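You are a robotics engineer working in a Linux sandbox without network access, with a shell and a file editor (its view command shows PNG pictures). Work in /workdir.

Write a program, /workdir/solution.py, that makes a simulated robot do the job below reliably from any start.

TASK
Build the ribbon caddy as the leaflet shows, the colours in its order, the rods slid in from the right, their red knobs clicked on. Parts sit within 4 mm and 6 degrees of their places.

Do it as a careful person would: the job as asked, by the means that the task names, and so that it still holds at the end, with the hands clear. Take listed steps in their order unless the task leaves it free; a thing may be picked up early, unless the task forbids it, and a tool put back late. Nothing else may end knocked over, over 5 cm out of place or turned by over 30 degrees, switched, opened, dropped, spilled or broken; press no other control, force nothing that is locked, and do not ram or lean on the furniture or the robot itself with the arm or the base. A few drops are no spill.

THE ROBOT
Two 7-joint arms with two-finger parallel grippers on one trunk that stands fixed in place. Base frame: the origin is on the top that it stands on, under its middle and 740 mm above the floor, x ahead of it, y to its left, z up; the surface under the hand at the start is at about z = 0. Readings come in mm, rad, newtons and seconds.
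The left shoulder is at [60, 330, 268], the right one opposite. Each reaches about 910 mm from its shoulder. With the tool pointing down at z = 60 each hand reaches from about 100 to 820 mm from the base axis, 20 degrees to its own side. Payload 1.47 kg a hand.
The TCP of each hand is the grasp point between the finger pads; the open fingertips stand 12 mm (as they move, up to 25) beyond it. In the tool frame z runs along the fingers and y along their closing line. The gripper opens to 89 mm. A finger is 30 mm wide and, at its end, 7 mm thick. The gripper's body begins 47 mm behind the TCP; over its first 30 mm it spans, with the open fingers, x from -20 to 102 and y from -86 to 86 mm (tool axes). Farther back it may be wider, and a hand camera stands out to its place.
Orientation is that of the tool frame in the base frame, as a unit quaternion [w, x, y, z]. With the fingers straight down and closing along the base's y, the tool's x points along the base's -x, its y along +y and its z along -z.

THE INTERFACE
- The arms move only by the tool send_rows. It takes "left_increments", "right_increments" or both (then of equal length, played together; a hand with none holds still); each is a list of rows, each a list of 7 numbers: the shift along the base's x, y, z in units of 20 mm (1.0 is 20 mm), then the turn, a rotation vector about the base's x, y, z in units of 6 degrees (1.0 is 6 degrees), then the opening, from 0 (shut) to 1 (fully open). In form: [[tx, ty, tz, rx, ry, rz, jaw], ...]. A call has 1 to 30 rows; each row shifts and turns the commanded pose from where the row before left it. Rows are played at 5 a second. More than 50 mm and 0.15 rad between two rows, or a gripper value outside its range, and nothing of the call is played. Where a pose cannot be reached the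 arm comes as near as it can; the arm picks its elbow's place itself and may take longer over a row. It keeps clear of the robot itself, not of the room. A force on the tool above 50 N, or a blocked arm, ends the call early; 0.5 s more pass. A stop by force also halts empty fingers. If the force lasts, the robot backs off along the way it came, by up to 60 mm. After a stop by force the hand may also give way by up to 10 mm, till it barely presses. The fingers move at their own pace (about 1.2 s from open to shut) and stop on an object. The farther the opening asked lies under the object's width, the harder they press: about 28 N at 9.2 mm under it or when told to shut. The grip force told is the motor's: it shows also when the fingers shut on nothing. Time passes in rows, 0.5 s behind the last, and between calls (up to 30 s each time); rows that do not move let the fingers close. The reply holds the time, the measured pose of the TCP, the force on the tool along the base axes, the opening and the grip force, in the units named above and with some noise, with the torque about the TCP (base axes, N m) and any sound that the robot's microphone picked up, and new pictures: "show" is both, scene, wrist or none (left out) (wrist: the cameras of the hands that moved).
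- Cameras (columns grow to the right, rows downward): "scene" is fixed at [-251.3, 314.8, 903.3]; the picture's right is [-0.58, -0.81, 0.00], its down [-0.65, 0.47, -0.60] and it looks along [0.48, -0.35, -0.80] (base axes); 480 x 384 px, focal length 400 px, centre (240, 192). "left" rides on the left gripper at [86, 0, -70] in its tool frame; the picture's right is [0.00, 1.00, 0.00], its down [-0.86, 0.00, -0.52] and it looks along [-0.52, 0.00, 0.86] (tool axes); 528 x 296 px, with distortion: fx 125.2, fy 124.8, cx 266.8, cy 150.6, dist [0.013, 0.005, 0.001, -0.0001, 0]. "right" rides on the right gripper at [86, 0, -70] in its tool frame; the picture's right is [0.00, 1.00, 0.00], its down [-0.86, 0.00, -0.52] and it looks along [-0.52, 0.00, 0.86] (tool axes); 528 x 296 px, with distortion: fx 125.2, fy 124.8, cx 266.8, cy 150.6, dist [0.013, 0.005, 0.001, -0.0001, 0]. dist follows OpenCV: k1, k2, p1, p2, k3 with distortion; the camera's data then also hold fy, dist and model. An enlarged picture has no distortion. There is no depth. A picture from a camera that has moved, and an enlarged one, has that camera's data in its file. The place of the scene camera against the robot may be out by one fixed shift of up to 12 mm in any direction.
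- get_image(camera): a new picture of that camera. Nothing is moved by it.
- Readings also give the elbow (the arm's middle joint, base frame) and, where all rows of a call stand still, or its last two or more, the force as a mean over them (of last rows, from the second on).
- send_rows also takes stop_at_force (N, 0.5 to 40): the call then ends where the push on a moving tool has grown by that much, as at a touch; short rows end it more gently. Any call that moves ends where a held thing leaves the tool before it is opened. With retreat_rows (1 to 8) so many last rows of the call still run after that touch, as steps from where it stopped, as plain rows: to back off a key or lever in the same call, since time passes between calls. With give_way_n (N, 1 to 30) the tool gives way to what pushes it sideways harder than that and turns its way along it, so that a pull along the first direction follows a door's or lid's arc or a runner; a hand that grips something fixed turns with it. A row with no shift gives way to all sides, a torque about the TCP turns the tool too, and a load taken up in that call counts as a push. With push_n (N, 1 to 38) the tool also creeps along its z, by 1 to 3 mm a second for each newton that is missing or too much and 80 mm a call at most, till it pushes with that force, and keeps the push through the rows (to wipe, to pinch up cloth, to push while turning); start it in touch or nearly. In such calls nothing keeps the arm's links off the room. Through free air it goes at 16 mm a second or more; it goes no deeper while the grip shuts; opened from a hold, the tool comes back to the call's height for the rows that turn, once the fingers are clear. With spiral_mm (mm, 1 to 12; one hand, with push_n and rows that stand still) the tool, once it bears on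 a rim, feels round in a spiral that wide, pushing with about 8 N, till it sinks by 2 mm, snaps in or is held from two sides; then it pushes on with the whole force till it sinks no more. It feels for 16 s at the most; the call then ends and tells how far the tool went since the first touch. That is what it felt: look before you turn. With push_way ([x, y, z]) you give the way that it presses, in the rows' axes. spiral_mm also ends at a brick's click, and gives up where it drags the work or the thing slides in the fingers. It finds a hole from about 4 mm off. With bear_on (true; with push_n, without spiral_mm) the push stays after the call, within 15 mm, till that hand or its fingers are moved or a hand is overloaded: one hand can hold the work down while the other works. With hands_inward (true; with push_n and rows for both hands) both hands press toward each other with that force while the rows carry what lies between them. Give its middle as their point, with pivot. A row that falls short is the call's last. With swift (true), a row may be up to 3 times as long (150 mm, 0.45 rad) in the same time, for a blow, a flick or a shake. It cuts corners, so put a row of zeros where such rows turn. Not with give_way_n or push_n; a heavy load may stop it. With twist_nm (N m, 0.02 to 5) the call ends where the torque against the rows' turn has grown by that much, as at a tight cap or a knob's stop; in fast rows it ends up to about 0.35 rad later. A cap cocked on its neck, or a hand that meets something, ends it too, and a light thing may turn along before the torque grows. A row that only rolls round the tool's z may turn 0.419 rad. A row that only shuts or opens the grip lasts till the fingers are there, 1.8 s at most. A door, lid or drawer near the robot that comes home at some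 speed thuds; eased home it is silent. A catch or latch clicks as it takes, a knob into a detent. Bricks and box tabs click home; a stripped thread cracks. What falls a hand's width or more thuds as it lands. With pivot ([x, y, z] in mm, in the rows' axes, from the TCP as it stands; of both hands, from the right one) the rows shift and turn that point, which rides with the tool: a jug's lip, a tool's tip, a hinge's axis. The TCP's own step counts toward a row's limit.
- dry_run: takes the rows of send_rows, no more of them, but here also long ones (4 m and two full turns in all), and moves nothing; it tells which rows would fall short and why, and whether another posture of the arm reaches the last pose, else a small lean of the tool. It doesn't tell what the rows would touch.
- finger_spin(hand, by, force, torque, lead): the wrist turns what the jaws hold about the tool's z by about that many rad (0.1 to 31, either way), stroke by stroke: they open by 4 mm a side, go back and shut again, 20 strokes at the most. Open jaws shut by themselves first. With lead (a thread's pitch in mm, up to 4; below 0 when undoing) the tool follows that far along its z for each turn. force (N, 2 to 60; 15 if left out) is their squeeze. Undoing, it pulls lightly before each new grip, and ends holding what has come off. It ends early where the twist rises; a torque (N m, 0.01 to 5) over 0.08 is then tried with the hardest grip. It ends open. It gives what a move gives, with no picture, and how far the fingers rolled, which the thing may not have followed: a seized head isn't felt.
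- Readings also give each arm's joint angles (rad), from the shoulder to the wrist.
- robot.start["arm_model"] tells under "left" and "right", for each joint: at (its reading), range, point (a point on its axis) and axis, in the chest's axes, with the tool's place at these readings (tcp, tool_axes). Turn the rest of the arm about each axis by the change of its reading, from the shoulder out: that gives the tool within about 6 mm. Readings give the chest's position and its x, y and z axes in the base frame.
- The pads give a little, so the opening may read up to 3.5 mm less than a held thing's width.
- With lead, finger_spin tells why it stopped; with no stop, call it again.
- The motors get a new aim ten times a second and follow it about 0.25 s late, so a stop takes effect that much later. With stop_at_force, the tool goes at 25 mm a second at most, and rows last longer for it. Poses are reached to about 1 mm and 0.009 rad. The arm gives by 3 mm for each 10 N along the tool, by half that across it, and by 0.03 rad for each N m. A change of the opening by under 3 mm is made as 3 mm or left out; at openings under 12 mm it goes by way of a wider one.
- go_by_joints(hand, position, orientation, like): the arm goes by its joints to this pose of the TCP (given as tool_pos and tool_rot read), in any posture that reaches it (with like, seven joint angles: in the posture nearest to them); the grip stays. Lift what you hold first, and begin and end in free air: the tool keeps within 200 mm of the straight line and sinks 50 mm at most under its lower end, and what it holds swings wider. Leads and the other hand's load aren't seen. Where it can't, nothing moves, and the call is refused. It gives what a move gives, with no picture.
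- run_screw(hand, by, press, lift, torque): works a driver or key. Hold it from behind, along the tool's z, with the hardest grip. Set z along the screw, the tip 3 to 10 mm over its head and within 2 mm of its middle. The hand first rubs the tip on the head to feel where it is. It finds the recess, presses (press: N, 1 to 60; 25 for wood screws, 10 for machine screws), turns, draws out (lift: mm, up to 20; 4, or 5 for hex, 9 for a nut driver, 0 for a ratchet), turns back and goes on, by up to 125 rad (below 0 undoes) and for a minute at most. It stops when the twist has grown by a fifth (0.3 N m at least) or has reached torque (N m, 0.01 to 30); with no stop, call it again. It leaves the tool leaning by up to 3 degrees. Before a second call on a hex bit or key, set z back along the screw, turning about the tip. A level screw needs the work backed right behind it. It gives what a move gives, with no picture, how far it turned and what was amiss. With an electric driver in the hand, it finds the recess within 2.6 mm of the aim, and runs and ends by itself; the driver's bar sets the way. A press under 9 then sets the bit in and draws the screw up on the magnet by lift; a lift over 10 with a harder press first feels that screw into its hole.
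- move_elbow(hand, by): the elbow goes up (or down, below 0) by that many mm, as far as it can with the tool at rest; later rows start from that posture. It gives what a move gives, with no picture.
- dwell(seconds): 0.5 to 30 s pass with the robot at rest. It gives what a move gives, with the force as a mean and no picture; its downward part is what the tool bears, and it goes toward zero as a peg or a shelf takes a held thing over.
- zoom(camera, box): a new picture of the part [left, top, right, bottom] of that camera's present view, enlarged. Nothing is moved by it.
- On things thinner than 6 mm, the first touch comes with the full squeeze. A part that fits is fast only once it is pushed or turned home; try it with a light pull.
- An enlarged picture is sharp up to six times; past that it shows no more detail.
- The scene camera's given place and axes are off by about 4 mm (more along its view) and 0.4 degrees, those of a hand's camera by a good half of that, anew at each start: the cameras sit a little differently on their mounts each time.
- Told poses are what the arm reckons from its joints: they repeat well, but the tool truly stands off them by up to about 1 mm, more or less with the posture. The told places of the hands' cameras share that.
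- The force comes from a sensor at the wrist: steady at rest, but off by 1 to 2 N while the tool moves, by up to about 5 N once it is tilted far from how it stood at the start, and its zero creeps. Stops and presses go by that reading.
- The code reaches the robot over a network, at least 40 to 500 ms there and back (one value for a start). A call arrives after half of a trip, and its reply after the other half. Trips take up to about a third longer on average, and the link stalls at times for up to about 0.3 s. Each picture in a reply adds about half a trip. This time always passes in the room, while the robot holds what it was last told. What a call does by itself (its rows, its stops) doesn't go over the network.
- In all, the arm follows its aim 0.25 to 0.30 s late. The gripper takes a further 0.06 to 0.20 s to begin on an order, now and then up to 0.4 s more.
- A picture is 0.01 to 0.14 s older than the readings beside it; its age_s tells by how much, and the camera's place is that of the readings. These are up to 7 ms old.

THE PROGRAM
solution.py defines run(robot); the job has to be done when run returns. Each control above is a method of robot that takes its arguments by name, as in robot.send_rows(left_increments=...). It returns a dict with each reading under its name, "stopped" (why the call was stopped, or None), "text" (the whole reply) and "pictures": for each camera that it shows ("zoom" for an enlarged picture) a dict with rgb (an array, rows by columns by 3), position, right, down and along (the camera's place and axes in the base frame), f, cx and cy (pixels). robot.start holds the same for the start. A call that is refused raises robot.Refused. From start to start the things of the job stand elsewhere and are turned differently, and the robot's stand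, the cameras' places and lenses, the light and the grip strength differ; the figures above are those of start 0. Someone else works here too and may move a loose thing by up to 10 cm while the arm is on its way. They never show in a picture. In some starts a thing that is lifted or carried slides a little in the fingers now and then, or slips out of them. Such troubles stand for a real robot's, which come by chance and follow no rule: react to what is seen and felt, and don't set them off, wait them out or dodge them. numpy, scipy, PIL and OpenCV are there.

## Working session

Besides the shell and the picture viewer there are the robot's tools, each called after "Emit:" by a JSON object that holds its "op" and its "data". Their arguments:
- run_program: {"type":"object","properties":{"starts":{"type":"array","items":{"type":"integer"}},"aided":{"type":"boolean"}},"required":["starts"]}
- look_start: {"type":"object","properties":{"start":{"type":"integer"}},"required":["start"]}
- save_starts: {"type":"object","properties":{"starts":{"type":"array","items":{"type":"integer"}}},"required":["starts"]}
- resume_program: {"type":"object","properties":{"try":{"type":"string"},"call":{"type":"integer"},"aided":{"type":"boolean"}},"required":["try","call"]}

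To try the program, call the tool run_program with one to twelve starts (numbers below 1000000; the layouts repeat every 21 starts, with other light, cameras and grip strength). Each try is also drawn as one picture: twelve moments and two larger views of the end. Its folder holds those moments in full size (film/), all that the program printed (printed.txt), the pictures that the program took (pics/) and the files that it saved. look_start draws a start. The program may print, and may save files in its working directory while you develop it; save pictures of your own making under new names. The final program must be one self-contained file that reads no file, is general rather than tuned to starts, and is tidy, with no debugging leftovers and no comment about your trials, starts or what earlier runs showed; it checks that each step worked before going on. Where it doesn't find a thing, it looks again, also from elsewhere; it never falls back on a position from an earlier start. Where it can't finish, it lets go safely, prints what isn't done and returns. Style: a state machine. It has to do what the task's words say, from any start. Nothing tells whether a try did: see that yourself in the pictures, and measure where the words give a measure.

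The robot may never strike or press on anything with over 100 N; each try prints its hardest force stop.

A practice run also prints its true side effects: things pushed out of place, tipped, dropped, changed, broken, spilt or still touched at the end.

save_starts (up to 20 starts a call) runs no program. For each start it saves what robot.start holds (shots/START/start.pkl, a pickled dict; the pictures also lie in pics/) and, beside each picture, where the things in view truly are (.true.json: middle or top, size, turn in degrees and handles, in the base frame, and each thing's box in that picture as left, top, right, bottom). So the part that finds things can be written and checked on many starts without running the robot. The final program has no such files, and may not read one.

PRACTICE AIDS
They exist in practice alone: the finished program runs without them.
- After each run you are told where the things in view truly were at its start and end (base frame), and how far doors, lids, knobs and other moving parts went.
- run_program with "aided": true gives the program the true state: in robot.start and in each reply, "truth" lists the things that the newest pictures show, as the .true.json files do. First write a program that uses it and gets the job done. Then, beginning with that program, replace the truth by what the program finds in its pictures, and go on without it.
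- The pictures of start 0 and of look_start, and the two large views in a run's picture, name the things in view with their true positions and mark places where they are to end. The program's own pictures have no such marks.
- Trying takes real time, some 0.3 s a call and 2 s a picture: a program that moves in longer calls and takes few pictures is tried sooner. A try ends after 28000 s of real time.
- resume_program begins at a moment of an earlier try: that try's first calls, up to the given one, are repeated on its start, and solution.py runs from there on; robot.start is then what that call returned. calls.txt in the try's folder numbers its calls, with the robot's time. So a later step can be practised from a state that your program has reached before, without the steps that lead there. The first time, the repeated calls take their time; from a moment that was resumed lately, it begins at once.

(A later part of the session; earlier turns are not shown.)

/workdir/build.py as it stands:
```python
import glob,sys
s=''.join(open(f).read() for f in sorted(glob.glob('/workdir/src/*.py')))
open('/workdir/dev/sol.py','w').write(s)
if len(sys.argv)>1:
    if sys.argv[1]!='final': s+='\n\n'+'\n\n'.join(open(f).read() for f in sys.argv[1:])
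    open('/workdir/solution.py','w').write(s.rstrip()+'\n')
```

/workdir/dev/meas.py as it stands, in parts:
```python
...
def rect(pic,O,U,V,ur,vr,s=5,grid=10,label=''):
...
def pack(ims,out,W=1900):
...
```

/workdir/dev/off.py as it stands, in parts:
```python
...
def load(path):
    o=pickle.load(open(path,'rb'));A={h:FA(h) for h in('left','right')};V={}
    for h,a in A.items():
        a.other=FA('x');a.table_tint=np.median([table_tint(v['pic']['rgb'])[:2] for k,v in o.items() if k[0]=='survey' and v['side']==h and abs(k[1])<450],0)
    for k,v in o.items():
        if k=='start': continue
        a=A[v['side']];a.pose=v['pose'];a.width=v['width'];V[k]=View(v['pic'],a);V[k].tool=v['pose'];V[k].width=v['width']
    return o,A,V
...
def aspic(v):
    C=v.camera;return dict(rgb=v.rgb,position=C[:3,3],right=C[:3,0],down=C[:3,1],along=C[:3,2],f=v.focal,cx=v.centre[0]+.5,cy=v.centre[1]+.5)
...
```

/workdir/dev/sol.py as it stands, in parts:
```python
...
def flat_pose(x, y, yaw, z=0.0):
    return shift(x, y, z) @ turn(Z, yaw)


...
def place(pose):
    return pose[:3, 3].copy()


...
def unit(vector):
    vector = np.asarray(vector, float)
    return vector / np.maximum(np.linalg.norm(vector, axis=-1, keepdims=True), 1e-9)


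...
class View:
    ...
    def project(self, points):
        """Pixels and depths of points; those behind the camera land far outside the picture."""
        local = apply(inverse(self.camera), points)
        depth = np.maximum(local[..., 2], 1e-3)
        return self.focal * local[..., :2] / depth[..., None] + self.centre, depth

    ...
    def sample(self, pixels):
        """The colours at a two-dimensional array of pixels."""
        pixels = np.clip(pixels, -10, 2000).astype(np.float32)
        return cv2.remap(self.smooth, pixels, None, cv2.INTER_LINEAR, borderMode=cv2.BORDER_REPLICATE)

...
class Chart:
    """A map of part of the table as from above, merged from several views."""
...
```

```bash
cd /workdir && cat src/40_view.py src/45_find.py
```

```text
# ---------------------------------------------------------------------------
# Pictures: colours, outlines and the fitting of poses
# ---------------------------------------------------------------------------

# A colour is told by its tint (log red over blue, log green over the two), once the camera's cast is taken
# out, and by its log brightness over the table's.
TABLE_TINT = np.array([-0.1, 0.0])
# name: tint, (least, most) share of that tint, tolerance across it, (least, most) brightness
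COLOURS = {
    "table": ((-0.10, 0.00), (0.1, 1.8), 0.06, (-0.8, 0.8)),
    "cream": ((0.11, 0.01), (0.3, 2.2), 0.06, (-1.1, 1.0)),
    "beech": ((0.43, 0.05), (0.6, 1.5), 0.05, (-0.5, 1.0)),
    "oak": ((0.75, 0.01), (0.5, 1.6), 0.10, (-1.6, 0.8)),
    "walnut": ((0.54, -0.03), (0.4, 1.5), 0.07, (-2.2, -0.2)),
    "label": ((0.90, -0.50), (0.4, 1.6), 0.16, (-2.2, 0.6)),
    "red": ((1.04, -0.57), (0.55, 1.6), 0.17, (-1.6, 0.8)),
    "orange": ((1.43, 0.10), (0.75, 1.5), 0.14, (-0.9, 0.9)),
    "yellow": ((1.46, 0.52), (0.5, 1.5), 0.17, (-1.2, 0.9)),
    "green": ((-0.06, 0.60), (0.5, 1.8), 0.22, (-1.8, 0.6)),
    "teal": ((-1.00, 0.49), (0.4, 1.6), 0.20, (-1.8, 0.6)),
    "blue": ((-0.90, -0.13), (0.5, 1.6), 0.16, (-1.8, 0.6)),
    "purple": ((-0.22, -0.55), (0.5, 1.7), 0.18, (-1.8, 0.6)),
    "pink": ((0.31, -0.32), (0.5, 1.6), 0.11, (-1.0, 0.9)),
    "white": ((0.09, 0.01), (0.2, 2.6), 0.08, (-0.9, 1.0)),
    "black": ((0.02, 0.00), (-9.0, 9.0), 0.12, (-4.0, -0.65)),
}


def tints(rgb):
    level = np.log(np.asarray(rgb, np.float32) + 6)
    red, green, blue = np.moveaxis(level, -1, 0)
    return np.stack([red - blue, green - (red + blue) / 2, level.max(-1)], -1)


def table_tint(rgb):
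    """The tint and brightness of the table, which is the bluest of the pale things in a picture."""
    values = tints(cv2.blur(rgb, (3, 3))[::3, ::3]).reshape(-1, 3)
    pale = (np.abs(values[:, 0]) < 0.6) & (np.abs(values[:, 1]) < 0.15) & (values[:, 2] > np.log(60))
    values = values[pale] if pale.sum() > 50 else values
    least, most = np.percentile(values[:, 0], [8, 40])
    return np.median(values[(values[:, 0] >= least) & (values[:, 0] <= most)], axis=0)


def within(value, least, most, softness):
    return np.clip(0.5 + np.minimum(value - least, most - value) / softness, 0, 1)


def camera_pose(picture):
    pose = shift(picture["position"])
    axes = np.c_[picture["right"], picture["down"], picture["along"]]
    pose[:3, :3] = Rotation.from_matrix(axes).as_matrix()
    return pose


class View:
    """An enlarged picture from a hand's camera, with the grippers as they stood."""

    def __init__(self, picture, arm):
        self.arm, self.rgb = arm, np.ascontiguousarray(picture["rgb"])
        self.smooth = cv2.GaussianBlur(self.rgb.astype(np.float32), (0, 0), 0.7)
        self.focal, self.centre = picture["f"], np.array([picture["cx"], picture["cy"]]) - 0.5
        self.told_camera = camera_pose(picture)
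        self.brightness = table_tint(self.rgb)[2]
        self.grippers = [Thing("gripper", gripper_shape(one.width), pose=one.pose) for one in (arm, arm.other)]

    @property
    def camera(self):
        return self.told_camera @ self.arm.mount_error

    def project(self, points):
        """Pixels and depths of points; those behind the camera land far outside the picture."""
        local = apply(inverse(self.camera), points)
        depth = np.maximum(local[..., 2], 1e-3)
        return self.focal * local[..., :2] / depth[..., None] + self.centre, depth

    def rays(self, pixels):
        return np.c_[(pixels - self.centre) / self.focal, np.ones(len(pixels))] @ self.camera[:3, :3].T

    def shows(self, pixels, border=0):
        return ((pixels >= border) & (pixels <= np.array(self.rgb.shape[1::-1]) - 1 - border)).all(-1)

    def sample(self, pixels):
        """The colours at a two-dimensional array of pixels."""
        pixels = np.clip(pixels, -10, 2000).astype(np.float32)
        return cv2.remap(self.smooth, pixels, None, cv2.INTER_LINEAR, borderMode=cv2.BORDER_REPLICATE)

    def likeness(self, rgb, colour):
        """From 0 to 1: how well these values of the picture agree with the colour."""
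        tint, (least, most), across, (darkest, brightest) = COLOURS[colour]
        values = tints(rgb)
        seen = values[..., :2] - (self.arm.table_tint - TABLE_TINT)
        way, strength = unit(tint), np.linalg.norm(tint)
        return (within(seen @ way, least * strength, most * strength, 0.04 + 0.2 * strength)
                * within(seen @ (-way[1], way[0]), -across, across, 0.6 * across)
                * within(values[..., 2] - self.brightness, darkest, brightest, 0.25))

    def unhidden(self, points, things):
        """Which points no gripper and none of the things hides."""
        free = np.ones(len(points), bool)
        for thing in self.grippers + list(things):
            free &= thing.hit(place(self.camera), points) > 0.995
        return free

    def open_pixels(self):
        """1 where the picture shows the room and 0 where it shows a gripper."""
        height, width = self.rgb.shape[:2]
        pixels = np.mgrid[2:height:4, 2:width:4][::-1].transpose(1, 2, 0)
        free = self.unhidden(place(self.camera) + 1000 * self.rays(pixels.reshape(-1, 2)), ())
        return cv2.resize(free.reshape(pixels.shape[:2]).astype(np.float32), (width, height))

    def outline(self, thing, others):
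        """Points of the thing's outline that should show here, with their pixels, outward normals and mm a pixel."""
        shape, eye = thing.shape, place(self.camera)
        sight = shape.points - apply(inverse(thing.pose), eye)
        rim = ((shape.first_faces * sight).sum(1) < 0) != ((shape.second_faces * sight).sum(1) < 0)
        outward = unit(np.cross(shape.tangents[rim], sight[rim]))
        outward *= np.sign((outward * (shape.first_faces + shape.second_faces)[rim]).sum(1))[:, None]
        points, outward = apply(thing.pose, shape.points[rim]), outward @ thing.pose[:3, :3].T
        pixels, depth = self.project(points)
        along = unit(self.project(points + shape.tangents[rim] @ thing.pose[:3, :3].T)[0] - pixels)
        normals = along[:, ::-1] * (1, -1)
        normals *= np.sign((normals * (self.project(points + outward)[0] - pixels)).sum(1))[:, None]
        keep = self.shows(pixels, 4) & np.isinf(thing.hit(eye, points + 0.3 * outward))
        keep &= np.isinf(thing.hit(eye, points + 1.5 * outward))
        for side in (-1.0, 1.0):
            keep[keep] = self.unhidden((points + side * outward)[keep], others)
        return points[keep], pixels[keep], normals[keep], depth[keep] / self.focal

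    def edges(self, pixels, normals, reach, colour):
        """How far out along each normal the colour ends, within reach, in pixels; NaN where it does not."""
        span = int(min(reach.max(), 60)) + 5
        steps = np.arange(-span, span + 0.1, 0.5)
        lines = pixels[:, None] + steps[None, :, None] * normals[:, None]
        along = (normals[:, ::-1] * (1, -1))[:, None]
        profile = np.mean([self.sample(lines + k * along) for k in (-1.5, 0, 1.5)], axis=0)
        like = ndimage.uniform_filter1d(self.likeness(profile, colour), 3, axis=1)
        slope = np.linalg.norm(ndimage.gaussian_filter1d(profile, 1.5, axis=1, order=1), axis=2)
        before, after = np.roll(slope, 1, 1), np.roll(slope, -1, 1)
        score = np.roll(like, 5, 1) * (1.25 - np.roll(like, -5, 1)) * np.sqrt(np.maximum(slope - 0.5, 0))
        score *= (slope >= before) & (slope > after) & (np.abs(steps) <= np.minimum(reach, span - 4)[:, None])
        best = (np.arange(len(pixels)), (score * (1 - 0.5 * (steps / reach[:, None]) ** 2)).argmax(1))
        fine = 0.25 * (after - before)[best] / np.maximum((2 * slope - before - after)[best], 1e-6)
        return np.where(score[best] > 0.25, steps[best[1]] + fine, np.nan)


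class Match:
    """A thing's outline in one view, each point paired with the plane of sight through the edge found for it."""

    def __init__(self, view, thing, others, reach):
        self.view, self.thing = view, thing
        points, pixels, normals, scale = view.outline(thing, [other for other in others if other is not thing])
        self.expected = len(points)
        out = view.edges(pixels, normals, np.maximum(reach / scale, 2.0), thing.colour) if len(points) else scale
        found = np.isfinite(out)
        pixels, normals = (pixels + out[:, None] * normals)[found], normals[found]
        planes = unit(np.cross(view.rays(pixels), view.rays(pixels + normals[:, ::-1] * (1, -1))))
        self.points = apply(inverse(thing.pose), points[found])
        self.planes = planes @ view.camera[:3, :3]
        self.noise = 0.1 + 0.5 * scale[found]

    def misses(self):
        """The points and the planes' normals in the base frame, and how far each point is off its plane."""
        points, planes = apply(self.thing.pose, self.points), self.planes @ self.view.camera[:3, :3].T
        return points, planes, ((points - place(self.view.camera)) * planes).sum(1)


def twist_pose(twist):
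    return shift(twist[:3]) @ spin(np.radians(twist[3:]))


def twist_slopes(frame, points, planes):
    """How the misses grow with shifts along and turns about the axes of a frame."""
    axes = frame[:3, :3]
    return np.c_[planes @ axes, np.radians(np.cross(points - place(frame), planes) @ axes)]


MOUNT_DOUBT = (1.5, 1.5, 2.0, 0.2, 0.2, 0.2)


def fit(doubts, views, others=(), reach=6.0, mounts=()):
    """Move things till their outlines lie on the edges in the views.

    doubts tells for each thing how far it may be out, along and about its own axes through its middle. The
    camera mounts of the arms in mounts are corrected as well. Gives for each thing the share of its outline
    that was found where it now stands.
    """
    unknowns = list(doubts) + list(mounts)
    columns = {one: slice(6 * k, 6 * k + 6) for k, one in enumerate(unknowns)}
    spread = np.concatenate([doubts.get(one, MOUNT_DOUBT) for one in unknowns]) + 1e-4
    total = np.zeros(len(spread))
    reaches = [reach] + [reach * 0.55 ** k for k in range(8) if reach * 0.55 ** k > 1.5] + [1.5]
    for width in reaches:
        matches = [Match(view, thing, others, width) for view in views for thing in doubts]
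        for softness in (0.5 * width, 0.25 * width, 0.1 * width, 0.0):
            normal, pull = np.diag(spread ** -2.0), total / spread ** 2
            for match in matches:
                points, planes, miss = match.misses()
                slopes = np.zeros((len(miss), len(spread)))
                frame = match.thing.pose @ shift(match.thing.shape.middle)
                slopes[:, columns[match.thing]] = twist_slopes(frame, points, planes)
                if match.view.arm in columns:
                    slopes[:, columns[match.view.arm]] = -twist_slopes(match.view.camera, points, planes)
                weight = 1 / (1 + (miss / (match.noise + softness)) ** 2) / (2 * match.noise) ** 2
                normal += slopes.T @ (weight[:, None] * slopes)
                pull += slopes.T @ (weight * miss)
            step = -np.linalg.solve(normal, pull)
            total += step
            for thing in doubts:
                middle = thing.shape.middle
                thing.pose = thing.pose @ shift(middle) @ twist_pose(step[columns[thing]]) @ shift(-middle)
            for arm in mounts:
                arm.mount_error = arm.mount_error @ twist_pose(step[columns[arm]])
    return {thing: sum((np.abs(m.misses()[2]) < 0.4 + 2 * m.noise).sum() for m in matches if m.thing is thing)
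            / max(sum(m.expected for m in matches if m.thing is thing), 20) for thing in doubts}


# ---------------------------------------------------------------------------
# Finding things on the table
# ---------------------------------------------------------------------------

ON_A_LEVEL = (6, 6, 0.5, 0, 0, 6)


def level_doubt(pose, doubt=ON_A_LEVEL):
    """A doubt given along and about the room's axes, for the axes of a thing that rests on one of its sides."""
    upright = np.abs(pose[2, :3]) > 0.7
    return np.r_[np.where(upright, doubt[2], doubt[0]), np.where(upright, doubt[5], doubt[3])]


class Chart:
    """A map of part of the table as from above, merged from several views."""

    CELL = 2.0

    def __init__(self, views, low, high):
        self.views = views
        self.grid = np.mgrid[low[0]:high[0]:self.CELL, low[1]:high[1]:self.CELL, 0:1][..., 0].transpose(1, 2, 0)
        self.open = [view.open_pixels() for view in views]
        self.allowed = np.ones(self.grid.shape[:2], bool)

    def layer(self, colour, height):
        """How much each cell looks like the colour, were it at this height."""
        points = self.grid + height * Z
        total, weights = np.zeros(points.shape[:2]), np.full(points.shape[:2], 1e-4)
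        for view, open_pixels in zip(self.views, self.open):
            pixels = np.clip(view.project(points)[0], -10, 2000).astype(np.float32)
            weight = cv2.remap(open_pixels, pixels, None, cv2.INTER_NEAREST)
            weight = weight * unit(points - place(view.camera))[..., 2] ** 4
            like = view.likeness(view.smooth, colour).astype(np.float32)
            total += weight * cv2.remap(like, pixels, None, cv2.INTER_LINEAR, borderMode=cv2.BORDER_REPLICATE)
            weights += weight
        return (total / weights).astype(np.float32)

    def rule_out(self, thing, margin):
        """Take the cells under and around a thing out of later searches."""
        points = apply(inverse(thing.pose), self.grid.reshape(-1, 3) + thing.middle()[2] * Z)
        beyond = np.maximum(thing.shape.low - points, points - thing.shape.high).max(1)
        self.allowed &= beyond.reshape(self.allowed.shape) > margin

    def spots(self, shape, colour, stance, height, count):
        """The poses, best first, where a slice through the shape in this stance best matches the colour."""
        layer = self.layer(colour, height)
        centred = shift(-apply(stance, shape.middle) * (1, 1, 0)) @ stance
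        half = int(shape.radius / self.CELL) + 8
        cells = np.mgrid[-half:half + 1, -half:half + 1, 0:1][..., 0].transpose(1, 2, 0) * self.CELL + height * Z
        inside = shape.holds(apply(inverse(centred), cells))
        away = ndimage.distance_transform_edt(~inside) * self.CELL
        ring = (away > 5) & (away < 13)
        stencil = (inside / inside.sum() - 0.8 * ring / ring.sum()).astype(np.float32)
        best, best_yaw = np.zeros_like(layer), np.zeros_like(layer)
        for yaw in np.arange(0, 180, np.clip(300 / shape.radius, 2.5, 15)):
            turned = cv2.warpAffine(stencil, cv2.getRotationMatrix2D((half, half), yaw, 1), stencil.shape)
            score = cv2.filter2D(layer, -1, turned, borderType=cv2.BORDER_CONSTANT)
            best_yaw[score > best] = yaw
            best = np.maximum(best, score)
        best *= self.allowed
        spots = []
        while len(spots) < count and best.max() > 0.15:
            cell = np.unravel_index(best.argmax(), best.shape)
            level = flat_pose(*self.grid[cell][:2], best_yaw[cell])
            spots.append((float(best[cell]), [level @ centred, level @ turn(Z, 180) @ centred]))
            extent = np.abs(cells[inside][:, :2]).max(0) + 8
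            best[(np.abs(apply(inverse(level), self.grid)[..., :2]) < extent).all(-1)] = 0
        return spots

    def find(self, shape, colour, stance, height, count, others=()):
        """Up to count things of this shape and colour, each with its merit, best first."""
        found = []
        for score, poses in self.spots(shape, colour, stance, height, count + 2):
            for pose in poses:
                thing = Thing(colour, shape, colour, pose)
                share = fit({thing: level_doubt(pose)}, self.views, others, reach=8)[thing]
                if share > 0.45:
                    found.append((score * share, thing))
        distinct = []
        for merit, thing in sorted(found, key=lambda entry: -entry[0]):
            if all(other.gap(np.r_[thing.middle(), 0][None]) > 4 for _, other in distinct):
                distinct.append((merit, thing))
        return distinct[:count]
```

```bash
cd /workdir && cat src/50_arm.py dev/collect.py dev/off.py dev/meas.py; cat /tmp/t.py
```

```text
# ---------------------------------------------------------------------------
# The robot: readings, moves and pictures
# ---------------------------------------------------------------------------

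class Setback(Exception):
    """A step did not work; the state machine decides what to do about it."""


class Slipped(Setback):
    """The part has left the fingers."""


class Arm:
    """One arm with its gripper and its camera."""

    def __init__(self, robot, side):
        start = robot.start
        self.robot, self.side = robot, side
        self.kinematics = Kinematics(start["arm_model"][side], np.round(start["chest position"]))
        self.other = None
        self.load = None
        self._read(start)
        self.opening = self.width
        self.lens = start["pictures"][side]
        self.told_mount = inverse(self.pose) @ camera_pose(self.lens)
        self.mount_error = np.eye(4)
        self.table_tint = TABLE_TINT

    def _read(self, reply):
        w, x, y, z = reply[self.side + "_tool_rot"]
        self.pose = shift(reply[self.side + "_tool_pos"])
        self.pose[:3, :3] = Rotation.from_quat([x, y, z, w]).as_matrix()
        self.joints = np.array(reply[self.side + "_joint angles"])
        self.width = reply[self.side + "_width"]
        self.force = np.array(reply[self.side + "_contact_force"])
        self.moment = np.array(reply[self.side + "_moment"])
        if self.load:
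            self.load.pose = self.pose @ self.load.in_hand

    def call(self, control, **arguments):
        """Use a control of the robot and take the readings of both arms from its reply."""
        try:
            reply = getattr(self.robot, control)(**arguments)
        except self.robot.Refused as refusal:
            raise Setback(f"{control} was refused: {refusal}") from refusal
        self._read(reply)
        self.other._read(reply)
        return reply

    def rest(self, seconds=0.5):
        return self.call("dwell", seconds=seconds)

    def rows_to(self, target, speed, count=1):
        """At least count equal rows along the straight line to the target."""
        way, rotvec = place(target) - place(self.pose), rotvec_between(self.pose, target)
        count = max(count, np.linalg.norm(way) / (speed / 5), np.linalg.norm(rotvec) / 0.06)
        count = int(min(np.ceil(count), 28))
        return [[*(way / count / 20).tolist(), *(np.degrees(rotvec) / count / 6).tolist(), self._jaw()]] * count

    def still_rows(self, count):
        return [[0.0] * 6 + [self._jaw()]] * count

    def _jaw(self):
        return float(np.clip(self.opening / FULL_OPENING, 0, 1))

    def play(self, rows, **options):
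        return self.call("send_rows", **{self.side + "_increments": rows}, **options)

    def glide(self, target, speed=100.0, **options):
        """Go straight to the target; tells why the move was stopped, or None."""
        return self.play(self.rows_to(target, speed) + self.still_rows(2), **options)["stopped"]

    def settle(self, target):
        """Go straight to the target through free air and take out what error remains."""
        for _ in range(4):
            if distance(self.pose, target) < 0.2 and angle_between(self.pose, target) < 0.15:
                return
            stopped = self.glide(target, 60.0)
            if stopped:
                raise Setback(stopped)

    def set_opening(self, width):
        self.opening = width
        self.play(self.still_rows(4))

    def swing(self, joints):
        """Go to a posture along the straight line between joint angles."""
        pieces = int(np.abs(joints - self.joints)[:6].max() / 1.3) + 1
        for posture in np.linspace(self.joints, joints, pieces + 1)[1:]:
            pose = self.kinematics.tool_pose(posture)
            x, y, z, w = Rotation.from_matrix(pose[:3, :3]).as_quat().tolist()
            stopped = self.call("go_by_joints", hand=self.side, position=place(pose).tolist(),
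                                orientation=[w, x, y, z], like=posture.tolist())["stopped"]
            if stopped:
                raise Setback(stopped)

    def look(self, points, border=1.15):
        """A picture from the hand's camera, enlarged as far as it still shows all these points."""
        local = apply(inverse(self.pose @ self.told_mount), np.atleast_2d(points))
        pixels = self.lens["f"] * local[:, :2] / np.maximum(local[:, 2:], 10) + (self.lens["cx"], self.lens["cy"])
        size = np.array(self.lens["rgb"].shape[1::-1], float)
        low, high = np.clip(pixels.min(0), 0, size), np.clip(pixels.max(0), 0, size)
        half = size / 2 * np.clip(border * ((high - low) / size).max(), 1 / 6, 0.9)
        middle = np.clip((low + high) / 2, half, size - half)
        try:
            reply = self.robot.zoom(camera=self.side, box=np.r_[middle - half, middle + half].tolist())
        except self.robot.Refused as refusal:
            raise Setback(f"zoom was refused: {refusal}") from refusal
        return View(reply["pictures"]["zoom"], self)


import pickle
def run(robot):
    np.set_printoptions(precision=2,suppress=True,linewidth=200)
    L,R=Arm(robot,'left'),Arm(robot,'right');L.other=R;R.other=L
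    truth=robot.start['truth'];out={'start':robot.start}
    b=[t for t in truth if t['name']=='caddy base'][0];B=flat_pose(*b['centre'][:2],b['yaw'])
    def go(a,pose):
        q=next(a.kinematics.postures(pose));a.swing(q);a.rest()
    park={L:tool_down(230,600,360,90),R:tool_down(230,-600,360,-90)}
    go(L,park[L])
    corners=apply(B,[(x,y,20) for x in(-133,133) for y in(-95,95)])
    for a,ys,sg in((R,(-640,-420,-200),-1),(L,(680,460,240,20),1)):
        for y in ys:
            go(a,tool_down(310,y-sg*86,360,sg*90))
            out['survey',y]=a.look([(310,y+sg*115,0),(310,y-sg*348,0)],1.0).raw
        az=heading(place(B)-a.kinematics.shoulder)
        for k,rel in enumerate((135,45,-45,-135)):
            go(a,tool_down(*b['centre'][:2],230,az+sg*rel))
            out['cal',a.side,k]=a.look(corners,1.08).raw
            if k in(1,3):
                for j,c in enumerate(corners): out['corner',a.side,k,j]=a.look(0.8*c+0.2*place(B)).raw
        T=tool_down(400,b['centre'][1],330,-sg*120)
        go(a,T)
        if a is L: out['leaflet']=a.look([(620,b['centre'][1]+y,z) for y in(-200,200) for z in(0,220)]).raw
        go(a,tool_down(b['centre'][0]+100,b['centre'][1],200,0))
        out['cal',a.side,4]=a.look(corners,1.08).raw
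        for w in(89,40,12):
            a.set_opening(w)
            if w==89:
                for s in(-1,1): out['finger',a.side,w,s]=a.look(apply(a.pose,(0,s*48,2))).raw
            else: out['finger',a.side,w,0]=a.look(apply(a.pose,(0,0,14))).raw
        a.set_opening(89)
        T=a.pose.copy()
        for d in((0.3,0,0),(0.3,0.3,0),(0,0,-0.3),(10,0,0),(10,0,0),(0,0,0),(0,0,0)):
            a.glide(shift(d)@T); print(d,place(a.pose)-place(T),np.degrees(rotvec_between(T,a.pose)),a.force,file=open('steps.txt','a'))
        go(a,park[a])
    pickle.dump(out,open('out.pkl','wb'))
import sys; sys.path.insert(0,'/workdir/dev')
from sol import *
import pickle,meas,time,glob
np.set_printoptions(precision=2,suppress=True,linewidth=220)
class FA:
    def __init__(s,side): s.side=side;s.mount_error=np.eye(4);s.pose=shift(0,0,3000);s.width=89;s.table_tint=TABLE_TINT
def load(path):
    o=pickle.load(open(path,'rb'));A={h:FA(h) for h in('left','right')};V={}
    for h,a in A.items():
        a.other=FA('x');a.table_tint=np.median([table_tint(v['pic']['rgb'])[:2] for k,v in o.items() if k[0]=='survey' and v['side']==h and abs(k[1])<450],0)
    for k,v in o.items():
        if k=='start': continue
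        a=A[v['side']];a.pose=v['pose'];a.width=v['width'];V[k]=View(v['pic'],a);V[k].tool=v['pose'];V[k].width=v['width']
    return o,A,V
def draw(view,things,others=(),k=1.0,reach=2):
    im=cv2.resize(view.rgb[...,::-1],None,fx=k,fy=k,interpolation=cv2.INTER_CUBIC)
    for t in things:
        P,px,n,sc=view.outline(t,[o for o in others if o is not t])
        if not len(P): continue
        out=view.edges(px,n,np.maximum(reach/sc,2),t.colour) if t.colour else sc*np.nan
        for p,nn,o,s in zip(px,n,out,sc):
            c=(255,0,255) if np.isnan(o) else (0,255,0) if abs(o*s)<0.3+0.5*s else (0,0,255)
            cv2.circle(im,tuple(np.round(((p+.5)*k-.5)*16).astype(int)),14,c,-1,cv2.LINE_AA,4)
    return im
def aspic(v):
    C=v.camera;return dict(rgb=v.rgb,position=C[:3,3],right=C[:3,0],down=C[:3,1],along=C[:3,2],f=v.focal,cx=v.centre[0]+.5,cy=v.centre[1]+.5)
def tw(T): return np.r_[T[:3,3],np.degrees(rotvec_between(np.eye(4),T))]
import numpy as np, cv2, pickle, sys
sys.path.insert(0,'/workdir/dev')
from lib0 import *
def rect(pic,O,U,V,ur,vr,s=5,grid=10,label=''):
    us=np.arange(ur[0],ur[1],1/s);vs=np.arange(vr[1],vr[0],-1/s)
    P=np.array(O,float)+us[None,:,None]*np.array(U,float)+vs[:,None,None]*np.array(V,float)-pic['position']
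    z=P@pic['along'];x=pic['cx']+pic['f']*(P@pic['right'])/z-0.5;y=pic['cy']+pic['f']*(P@pic['down'])/z-0.5
    im=cv2.remap(np.ascontiguousarray(pic['rgb'][...,::-1]),x.astype('f4'),y.astype('f4'),cv2.INTER_CUBIC)
    for u in range(int(np.ceil(ur[0]/grid))*grid,int(ur[1]),grid):
        c=int(round((u-ur[0])*s)); im[::4,c]=(255,0,0); cv2.putText(im,str(u),(c+1,10),0,0.33,(0,0,255))
    for v in range(int(np.ceil(vr[0]/grid+1e-6))*grid,int(vr[1]),grid):
        c=int(round((vr[1]-v)*s)); im[c,::4]=(255,0,0); cv2.putText(im,str(v),(0,c-1),0,0.33,(0,0,255))
    cv2.putText(im,label,(30,25),0,0.5,(0,255,0))
    return im
def pack(ims,out,W=1900):
    x=y=h=0;pos=[]
    for i in ims:
        if x+i.shape[1]>W: x=0;y+=h;h=0
        pos.append((x,y));x+=i.shape[1]+4;h=max(h,i.shape[0]+4)
    A=np.zeros((y+h,max(p[0]+i.shape[1] for p,i in zip(pos,ims)),3),np.uint8)
    for (x,y),i in zip(pos,ims): A[y:y+i.shape[0],x:x+i.shape[1]]=i
    cv2.imwrite(out,A)
import sys; sys.path.insert(0,'dev')
from off import *
ims=[]
names='red orange yellow green teal blue purple pink white black'.split()
for s in (0,1,2,4,5,6,7,8,9):
    o,A,V=load(f'runs/007_start{s}/out.pkl');t0=time.time()
    T=o['start']['truth']
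    sv=[v for k,v in V.items() if k[0]=='survey']
    ch=Chart(sv,(-70,-780),(700,800))
    (m,base),=ch.find(BASE,'oak',np.eye(4),22,1)
    fit({base:(5,5,0,0,0,3)},[v for k,v in V.items() if k[0] in ('cal','survey')],reach=8,mounts=list(A.values()))
    tb=ch.layer('table',0)>0.5; ys=ch.grid[0,:,1][tb.mean(0)>0.25]
    ch.allowed&=(ch.grid[...,1]>ys.min())&(ch.grid[...,1]<ys.max())
    for c in((60,330),(60,-330),(0,0)): ch.allowed&=np.linalg.norm(ch.grid[...,:2]-c,axis=2)>70
    ch.allowed&=~((ch.grid[...,0]>520)&(np.abs(ch.grid[...,1]-(ys.min()+ys.max())/2)<230))
    r=['base %.2f'%m,(ys.min(),ys.max())];al=[base];ch.rule_out(base,5)
    for n,sh,col,st,h,c in [('panel',PANEL,'cream',shift(0,0,6),62,2),('rod',ROD,'beech',shift(0,0,17),17,2),('bar',BAR,'walnut',np.eye(4),18,2)]+[('satin',REEL,c,shift(0,0,31),44,1) for c in names]+[('knob',KNOB,'red',turn(Y,90),13,2)]:
        f=ch.find(sh,col,st,h,c+1,al)
        e=[min([np.linalg.norm(np.array(t['centre'])-p.middle()) for t in T if n in t['name']]+[99]) for _,p in f[:c]]
        r.append('%s %s e%.1f'%(col,'/'.join('%.2f'%x for x,_ in f),min(e+[99]) if n=='rod' else max(e+[0])))
        for _,p in f[:c]: al.append(p);ch.rule_out(p,5)
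    print(s,*r,'%.0fs'%(time.time()-t0))
```

View /workdir/start0/pics/000_scene.png

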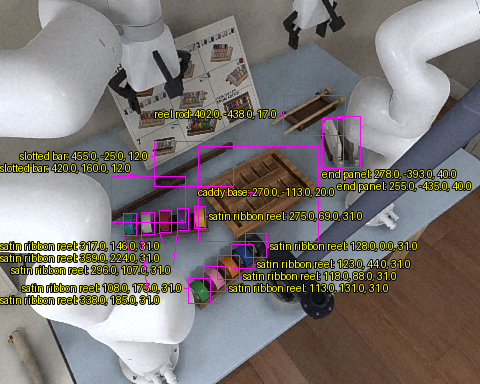

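```bash
cd /workdir && cat > /tmp/t2.py <<'E'
import pickle,cv2,numpy as np,sys
sys.path.insert(0,'dev')
import meas
ims=[]
for s in (0,1,4,5,6,7,8,9):
    o=pickle.load(open(f'runs/007_start{s}/out.pkl','rb'))
    im=o['leaflet']['pic']['rgb'][...,::-1];print(im.shape)
    ims.append(np.ascontiguousarray(im))
meas.pack(ims,'/tmp/a.png',2000)
o=pickle.load(open(f'runs/007_start0/out.pkl','rb'))
for t in o['start']['truth']: print(t)
E
python3 /tmp/t2.py; ls shots/0 shots/0/pics
```

```text
(296, 528, 3)
(296, 528, 3)
(296, 528, 3)
(296, 528, 3)
(296, 528, 3)
(296, 528, 3)
(296, 528, 3)
(296, 528, 3)
{'name': 'caddy base', 'centre': [270.0, -113.0, 20.0], 'size': [266.0, 190.0, 40.0], 'yaw': -90.0, 'tilt': 0, 'foot_top_z': [0.0, 40.0]}
{'name': 'end panel', 'centre': [278.0, -393.0, 40.0], 'size': [188.0, 12.0, 68.0], 'yaw': -28.0, 'tilt': 0, 'foot_top_z': [6.0, 74.0]}
{'name': 'slotted bar', 'centre': [420.0, 160.0, 12.0], 'size': [256.0, 10.0, 24.0], 'yaw': -90.0, 'tilt': 0, 'foot_top_z': [0.0, 24.0]}
{'name': 'end panel', 'centre': [255.0, -435.0, 40.0], 'size': [188.0, 12.0, 68.0], 'yaw': -28.0, 'tilt': 0, 'foot_top_z': [6.0, 74.0]}
{'name': 'slotted bar', 'centre': [455.0, -25.0, 12.0], 'size': [256.0, 10.0, 24.0], 'yaw': 89.0, 'tilt': 0, 'foot_top_z': [0.0, 24.0]}
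{'name': 'satin ribbon reel', 'centre': [317.0, 146.0, 31.0], 'size': [54.0, 54.0, 22.0], 'yaw': 152.0, 'tilt': 90, 'foot_top_z': [4.0, 58.0]}
{'name': 'satin ribbon reel', 'centre': [118.0, 88.0, 31.0], 'size': [54.0, 54.0, 22.0], 'yaw': -174.0, 'tilt': 90, 'foot_top_z': [4.0, 58.0]}
{'name': 'satin ribbon reel', 'centre': [275.0, 69.0, 31.0], 'size': [54.0, 54.0, 22.0], 'yaw': 152.0, 'tilt': 90, 'foot_top_z': [4.0, 58.0]}
{'name': 'satin ribbon reel', 'centre': [108.0, 175.0, 31.0], 'size': [54.0, 54.0, 22.0], 'yaw': -174.0, 'tilt': 90, 'foot_top_z': [4.0, 58.0]}
{'name': 'satin ribbon reel', 'centre': [359.0, 224.0, 31.0], 'size': [54.0, 54.0, 22.0], 'yaw': 152.0, 'tilt': 90, 'foot_top_z': [4.0, 58.0]}
{'name': 'satin ribbon reel', 'centre': [123.0, 44.0, 31.0], 'size': [54.0, 54.0, 22.0], 'yaw': -174.0, 'tilt': 90, 'foot_top_z': [4.0, 58.0]}
{'name': 'satin ribbon reel', 'centre': [296.0, 107.0, 31.0], 'size': [54.0, 54.0, 22.0], 'yaw': 152.0, 'tilt': 90, 'foot_top_z': [4.0, 58.0]}
{'name': 'satin ribbon reel', 'centre': [113.0, 131.0, 31.0], 'size': [54.0, 54.0, 22.0], 'yaw': -174.0, 'tilt': 90, 'foot_top_z': [4.0, 58.0]}
{'name': 'satin ribbon reel', 'centre': [338.0, 185.0, 31.0], 'size': [54.0, 54.0, 22.0], 'yaw': 152.0, 'tilt': 90, 'foot_top_z': [4.0, 58.0]}
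{'name': 'satin ribbon reel', 'centre': [128.0, 0.0, 31.0], 'size': [54.0, 54.0, 22.0], 'yaw': -174.0, 'tilt': 90, 'foot_top_z': [4.0, 58.0]}
{'name': 'reel rod', 'centre': [402.0, -438.0, 17.0], 'size': [24.0, 24.0, 265.0], 'yaw': -177.0, 'tilt': 90, 'foot_top_z': [4.0, 30.0]}
shots/0:
pics
start.pkl

shots/0/pics:
000_left.json
000_left.png
000_left.true.json
000_right.json
000_right.png
000_right.true.json
000_scene.json
000_scene.png
000_scene.true.json
```

View /tmp/a.png

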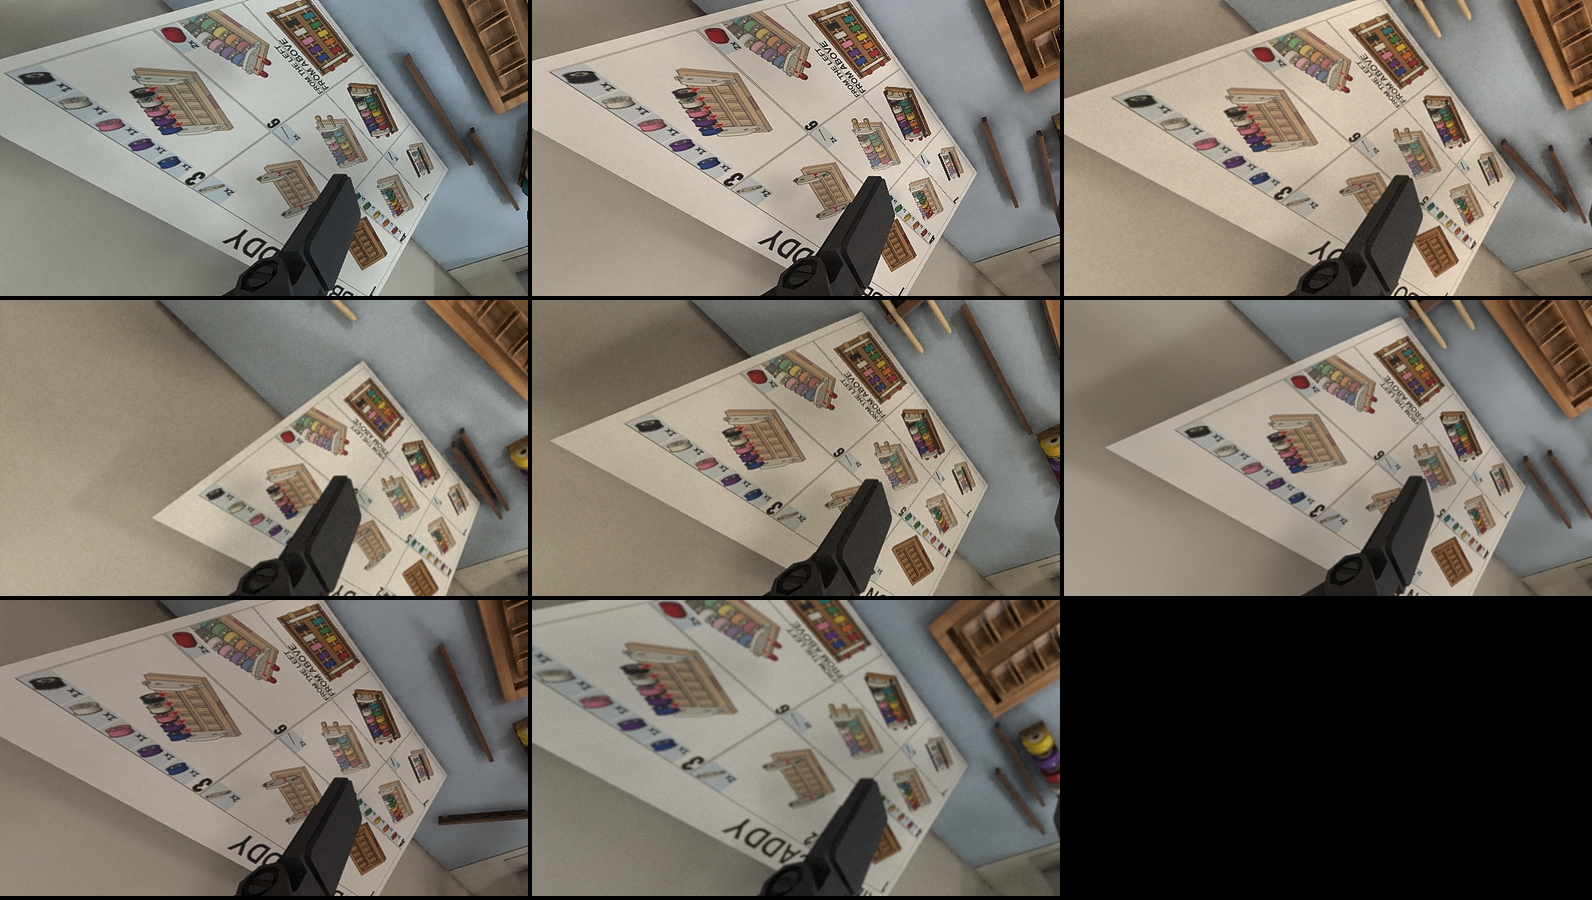

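```bash
cd /workdir && cat > /tmp/t2.py <<'E'
import pickle,json,glob,numpy as np
for s in range(20):
    T={}
    for f in glob.glob(f'shots/{s}/pics/*.true.json'):
        j=json.load(open(f))
        for t in (j if isinstance(j,list) else j.get('things',j)):
            T[(t['name'],tuple(t.get('centre',t.get('top',(0,0,0)))))]=t
    def g(n): return ' '.join('(%d,%d|%d)'%(*t['centre'][:2],t['yaw']) for t in T.values() if n in t['name'])
    re=np.array([t['centre'] for t in T.values() if 'satin' in t['name']])
    print(s,'B',g('base'),'P',g('panel'),'bar',g('bar'),'rod',g('rod'),'k',g('knob'))
E
python3 /tmp/t2.py; python3 - <<'E'
import pickle
s=pickle.load(open('/workdir/shots/0/start.pkl','rb'))
print(s.keys());print(s['arm_model']['right'])
E
```

```text
0 B (270,-113|-90) P (278,-393|-28) (255,-435|-28) bar (420,160|-90) (455,-25|89) rod (402,-438|-177) k 
1 B (213,31|-2) P (192,-198|28) (215,-240|28) bar (386,345|78) (465,261|80) rod (392,-334|175) k 
2 B (226,125|-173) P (273,-38|15) (285,-84|15) bar (502,552|-87) (383,461|-87) rod (413,-68|-177) k 
3 B (192,129|-179) P (150,-57|17) (164,-103|17) bar (403,300|-86) (453,369|-84) rod (394,-121|-167) k 
4 B (252,-131|89) P (260,-377|-20) (243,-422|-20) bar (421,198|-94) (476,133|-82) rod (411,-345|176) k 
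5 B (251,76|109) P (215,-158|10) (223,-206|10) bar (441,339|-91) (470,360|-90) rod (463,-188|-167) k 
6 B (173,-55|-93) P (288,-284|-19) (272,-330|-19) bar (372,-11|-90) (280,441|170) rod (415,-248|-178) k 
7 B (282,-161|-82) P (274,-352|-8) (267,-400|-8) bar (417,171|-87) (477,159|-90) rod (426,-370|180) k 
8 B (228,85|-98) P (221,-108|3) (223,-156|3) bar (406,186|-95) (506,484|156) rod (405,-198|173) k 
9 B (293,-97|-174) P (295,-317|0) (296,-365|0) bar (420,160|-90) (465,265|-87) rod (422,-394|-179) k 
10 B (204,71|-109) P (286,-146|-3) (284,-194|-3) bar (420,360|-90) (478,339|-95) rod (417,-187|179) k 
11 B (228,65|-88) P (236,-161|2) (238,-209|2) bar (423,388|96) (480,372|-95) rod (365,-88|-178) k 
12 B (234,-26|130) P (283,-237|7) (288,-285|7) bar (425,255|-85) (483,256|-95) rod (426,-270|180) k 
13 B (295,-137|93) P (264,-367|-25) (243,-410|-25) bar (410,166|-79) (486,139|-94) rod (426,-370|180) k 
14 B (254,-39|-1) P (249,-221|-37) (220,-260|-37) bar (397,349|93) (497,333|-88) rod (393,-333|-165) k 
15 B (201,22|66) P (235,-240|-2) (233,-288|-2) bar (379,348|-92) (416,344|-87) rod (376,-220|180) k 
16 B (236,122|-3) P (226,-74|-26) (205,-117|-26) bar (161,422|-88) (507,528|-164) rod (409,-133|-171) k 
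17 B (286,-133|-94) P (294,-355|-15) (282,-402|-15) bar (418,209|-94) (483,172|95) rod (426,-370|180) k 
18 B (256,175|177) P (149,-54|15) (161,-101|15) bar (391,589|-88) (475,512|-87) rod (420,-77|179) k 
19 B (222,-124|-159) P (234,-360|10) (243,-407|10) bar (496,351|166) (475,136|89) rod (405,-434|-170) (460,-424|-170) k (151,-478|-57)
dict_keys(['stopped', 'text', 'time_s', 'left_tool_pos', 'left_tool_rot', 'left_contact_force', 'left_moment', 'left_width', 'left_grasp_force', 'left_joint angles', 'left_elbow', 'right_tool_pos', 'right_tool_rot', 'right_contact_force', 'right_moment', 'right_width', 'right_grasp_force', 'right_joint angles', 'right_elbow', 'chest position', 'chest axes', 'pictures', 'arm_model'])
{'at': [-1.11841, -0.42691, 0.79866, 2.16927, 0.31573, 1.29381, 2.68309], 'range': [[-3.05433, 3.05433], [-2.02458, 2.05949], [-3.05433, 3.05433], [-0.05236, 3.15905], [-3.05433, 3.05433], [-1.65806, 3.10669], [-3.05433, 3.05433]], 'point': [[60.0, -330.0, 0.0], [60.0, -330.0, 0.0], [7.0, -220.9, 266.7], [55.4, -234.4, 281.9], [379.8, -366.7, 258.9], [379.8, -366.7, 258.9], [448.1, -400.0, 161.9]], 'axis': [[0.0, 0.0, 1.0], [0.8994, 0.4372, 0.0], [-0.181, 0.3724, 0.9103], [0.3424, 0.8915, -0.2966], [0.8637, -0.4229, -0.2741], [0.4403, 0.8978, 0.0022], [0.0003, 0.0023, -1.0]], 'slides': [False, False, False, False, False, False, False], 'tcp': [448.2, -399.6, 12.1], 'tool_axes': [[-1.0, -0.0025, -0.0003], [-0.0025, 1.0, 0.0023], [0.0003, 0.0023, -1.0]]}
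```

```bash
cd /workdir && cat > /tmp/t3.py <<'E'
import sys; sys.path.insert(0,'dev')
from off import *
ims=[]
for s in (0,1,2,4,5,7):
    o,A,V=load(f'runs/007_start{s}/out.pkl')
    sv=[v for k,v in V.items() if k[0]=='survey']
    ch=Chart(sv,(-70,-780),(700,800))
    points=ch.grid+25*Z;tot=np.zeros(points.shape);W=np.full(points.shape[:2],1e-9)
    for v,op in zip(sv,ch.open):
        px=np.clip(v.project(points)[0],-10,2000).astype(np.float32)
        w=cv2.remap(op,px,None,cv2.INTER_NEAREST)*unit(points-place(v.camera))[...,2]**40
        tot+=w[...,None]*v.sample(px);W+=w
    im=(tot/W[...,None])[::-1,::-1,::-1].astype(np.uint8).copy();cv2.putText(im,str(s),(5,20),0,0.7,(0,255,0));ims.append(im)
meas.pack(ims,'/tmp/a.png',1700)
E
python3 build.py; python3 /tmp/t3.py
```

```text
(no output)
```

View /tmp/a.png

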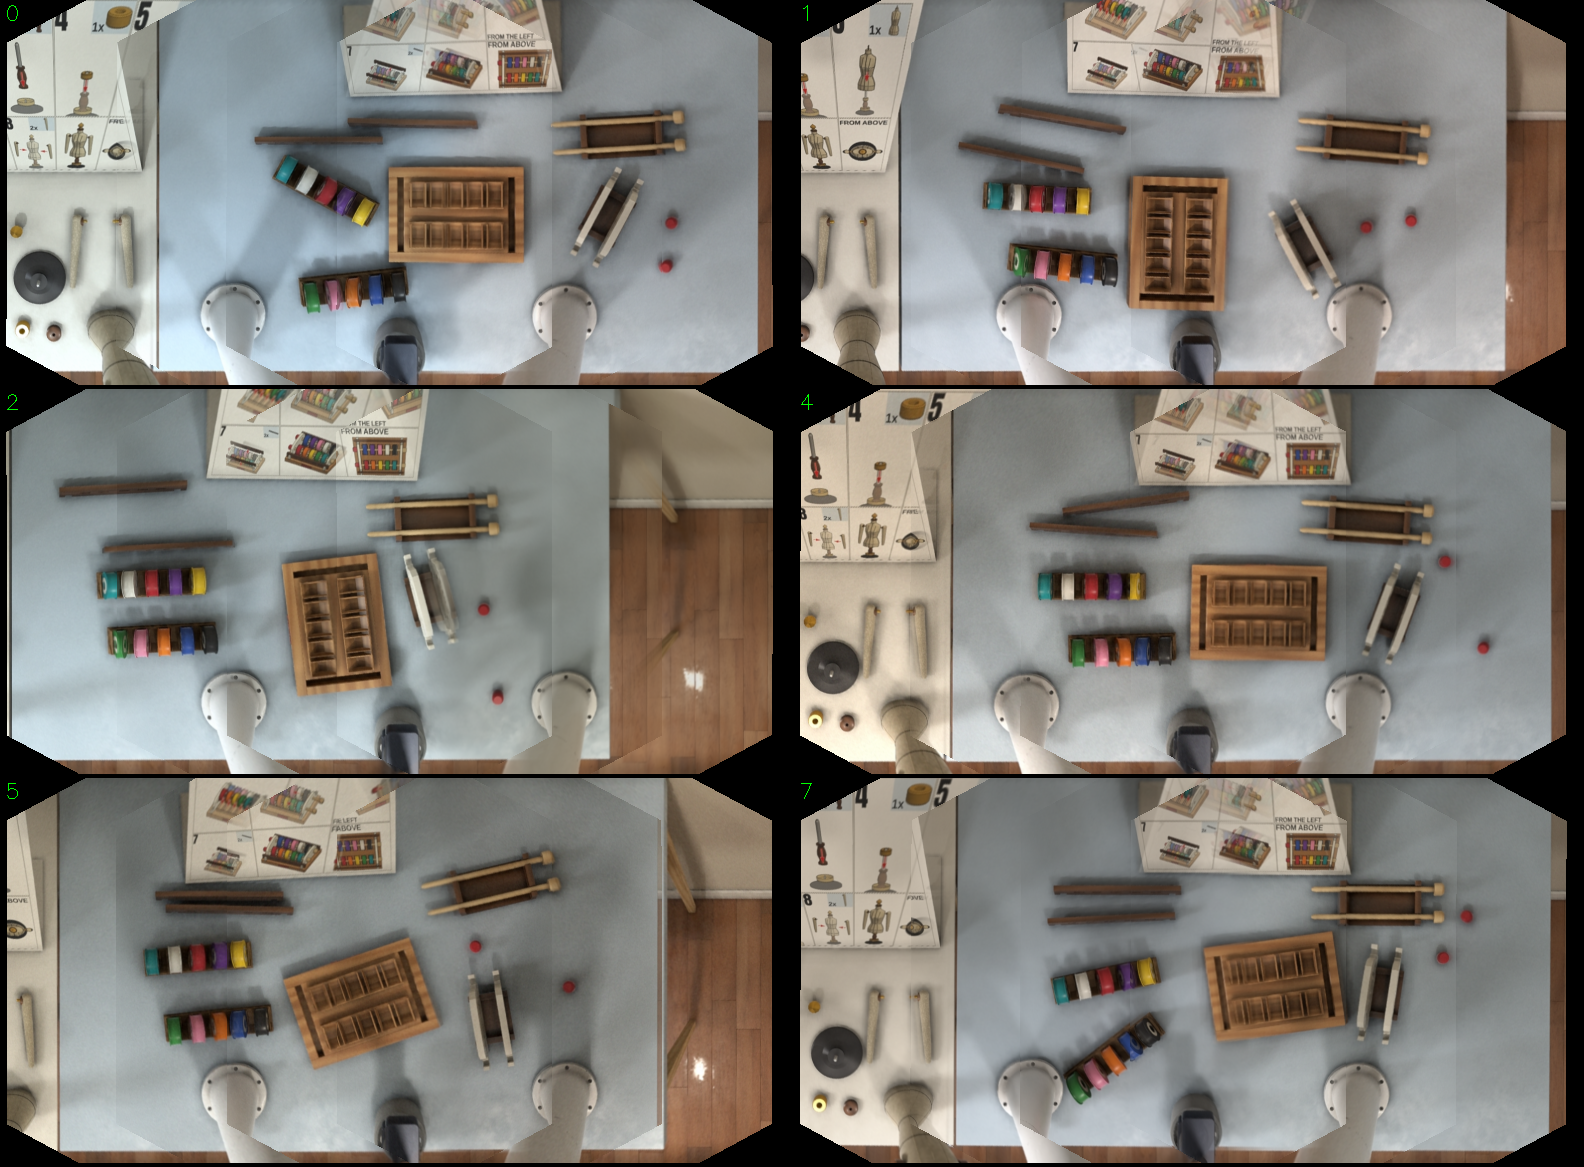

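```bash
cd /workdir && cat > /tmp/t3.py <<'E'
import sys; sys.path.insert(0,'dev')
from off import *
ims=[]
o,A,V=load(f'runs/007_start4/out.pkl')
T=o['start']['truth']
for t in T: print(t['name'],t['centre'],t['yaw'])
def best(p): return min([v for k,v in V.items() if k[0]=='survey'],key=lambda v:np.linalg.norm(place(v.camera)[:2]-p[:2]))
for t,h,ur,vr in((T[5],15,(-130,130),(-50,50)),(T[1],12,(-60,60),(-110,110)),(T[15],10,(-150,150),(-60,100))):
    F=flat_pose(*t['centre'][:2],t['yaw']+90,h)
    ims.append(meas.rect(aspic(best(place(F))),place(F),F[:3,0],F[:3,1],ur,vr,3,20))
for k in (('finger','right',89,1),('finger','right',40,0),('finger','right',12,0)): ims.append(np.clip(V[k].rgb[...,::-1]*1.8,0,255).astype(np.uint8))
meas.pack(ims,'/tmp/a.png',1700)
E
python3 /tmp/t3.py; ls runs/005_start13 runs/006_start13 runs/005_start13/pics runs/006_start13/pics | head -80
```

```text
caddy base [252.0, -131.0, 20.0] 89.0
end panel [260.0, -377.0, 40.0] -20.0
slotted bar [421.0, 198.0, 12.0] -94.0
end panel [243.0, -422.0, 40.0] -20.0
slotted bar [476.0, 133.0, 12.0] -82.0
satin ribbon reel [306.0, 204.0, 31.0] -180.0
satin ribbon reel [178.0, 140.0, 31.0] -179.0
satin ribbon reel [306.0, 116.0, 31.0] -180.0
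satin ribbon reel [176.0, 228.0, 31.0] -179.0
satin ribbon reel [306.0, 292.0, 31.0] -180.0
satin ribbon reel [179.0, 96.0, 31.0] -179.0
satin ribbon reel [306.0, 160.0, 31.0] -180.0
satin ribbon reel [177.0, 184.0, 31.0] -179.0
satin ribbon reel [306.0, 248.0, 31.0] -180.0
satin ribbon reel [180.0, 52.0, 31.0] -179.0
reel rod [411.0, -345.0, 17.0] 176.0
runs/005_start13:
calls.txt
film
film.png
out.pkl
pics
printed.txt
solution.py

runs/005_start13/pics:
000_left.json
000_left.png
000_right.json
000_right.png
000_scene.json
000_scene.png
005_zoom.json
005_zoom.png
008_zoom.json
008_zoom.png
009_zoom.json
009_zoom.png
013_zoom.json
013_zoom.png
017_zoom.json
017_zoom.png
023_zoom.json
023_zoom.png
027_zoom.json
027_zoom.png
028_zoom.json
028_zoom.png
029_zoom.json
029_zoom.png
036_zoom.json
036_zoom.png
037_zoom.json
037_zoom.png
038_zoom.json
038_zoom.png
044_zoom.json
044_zoom.png
050_zoom.json
050_zoom.png
054_zoom.json
054_zoom.png
061_zoom.json
061_zoom.png
062_zoom.json
062_zoom.png
068_zoom.json
068_zoom.png

runs/006_start13:
calls.txt
film
film.png
out.pkl
pics
printed.txt
solution.py

runs/006_start13/pics:
000_left.json
000_left.png
000_right.json
000_right.png
000_scene.json
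000_scene.png
004_zoom.json
004_zoom.png
005_zoom.json
005_zoom.png
006_zoom.json
006_zoom.png
008_zoom.json
008_zoom.png
013_zoom.json
013_zoom.png
014_zoom.json
```

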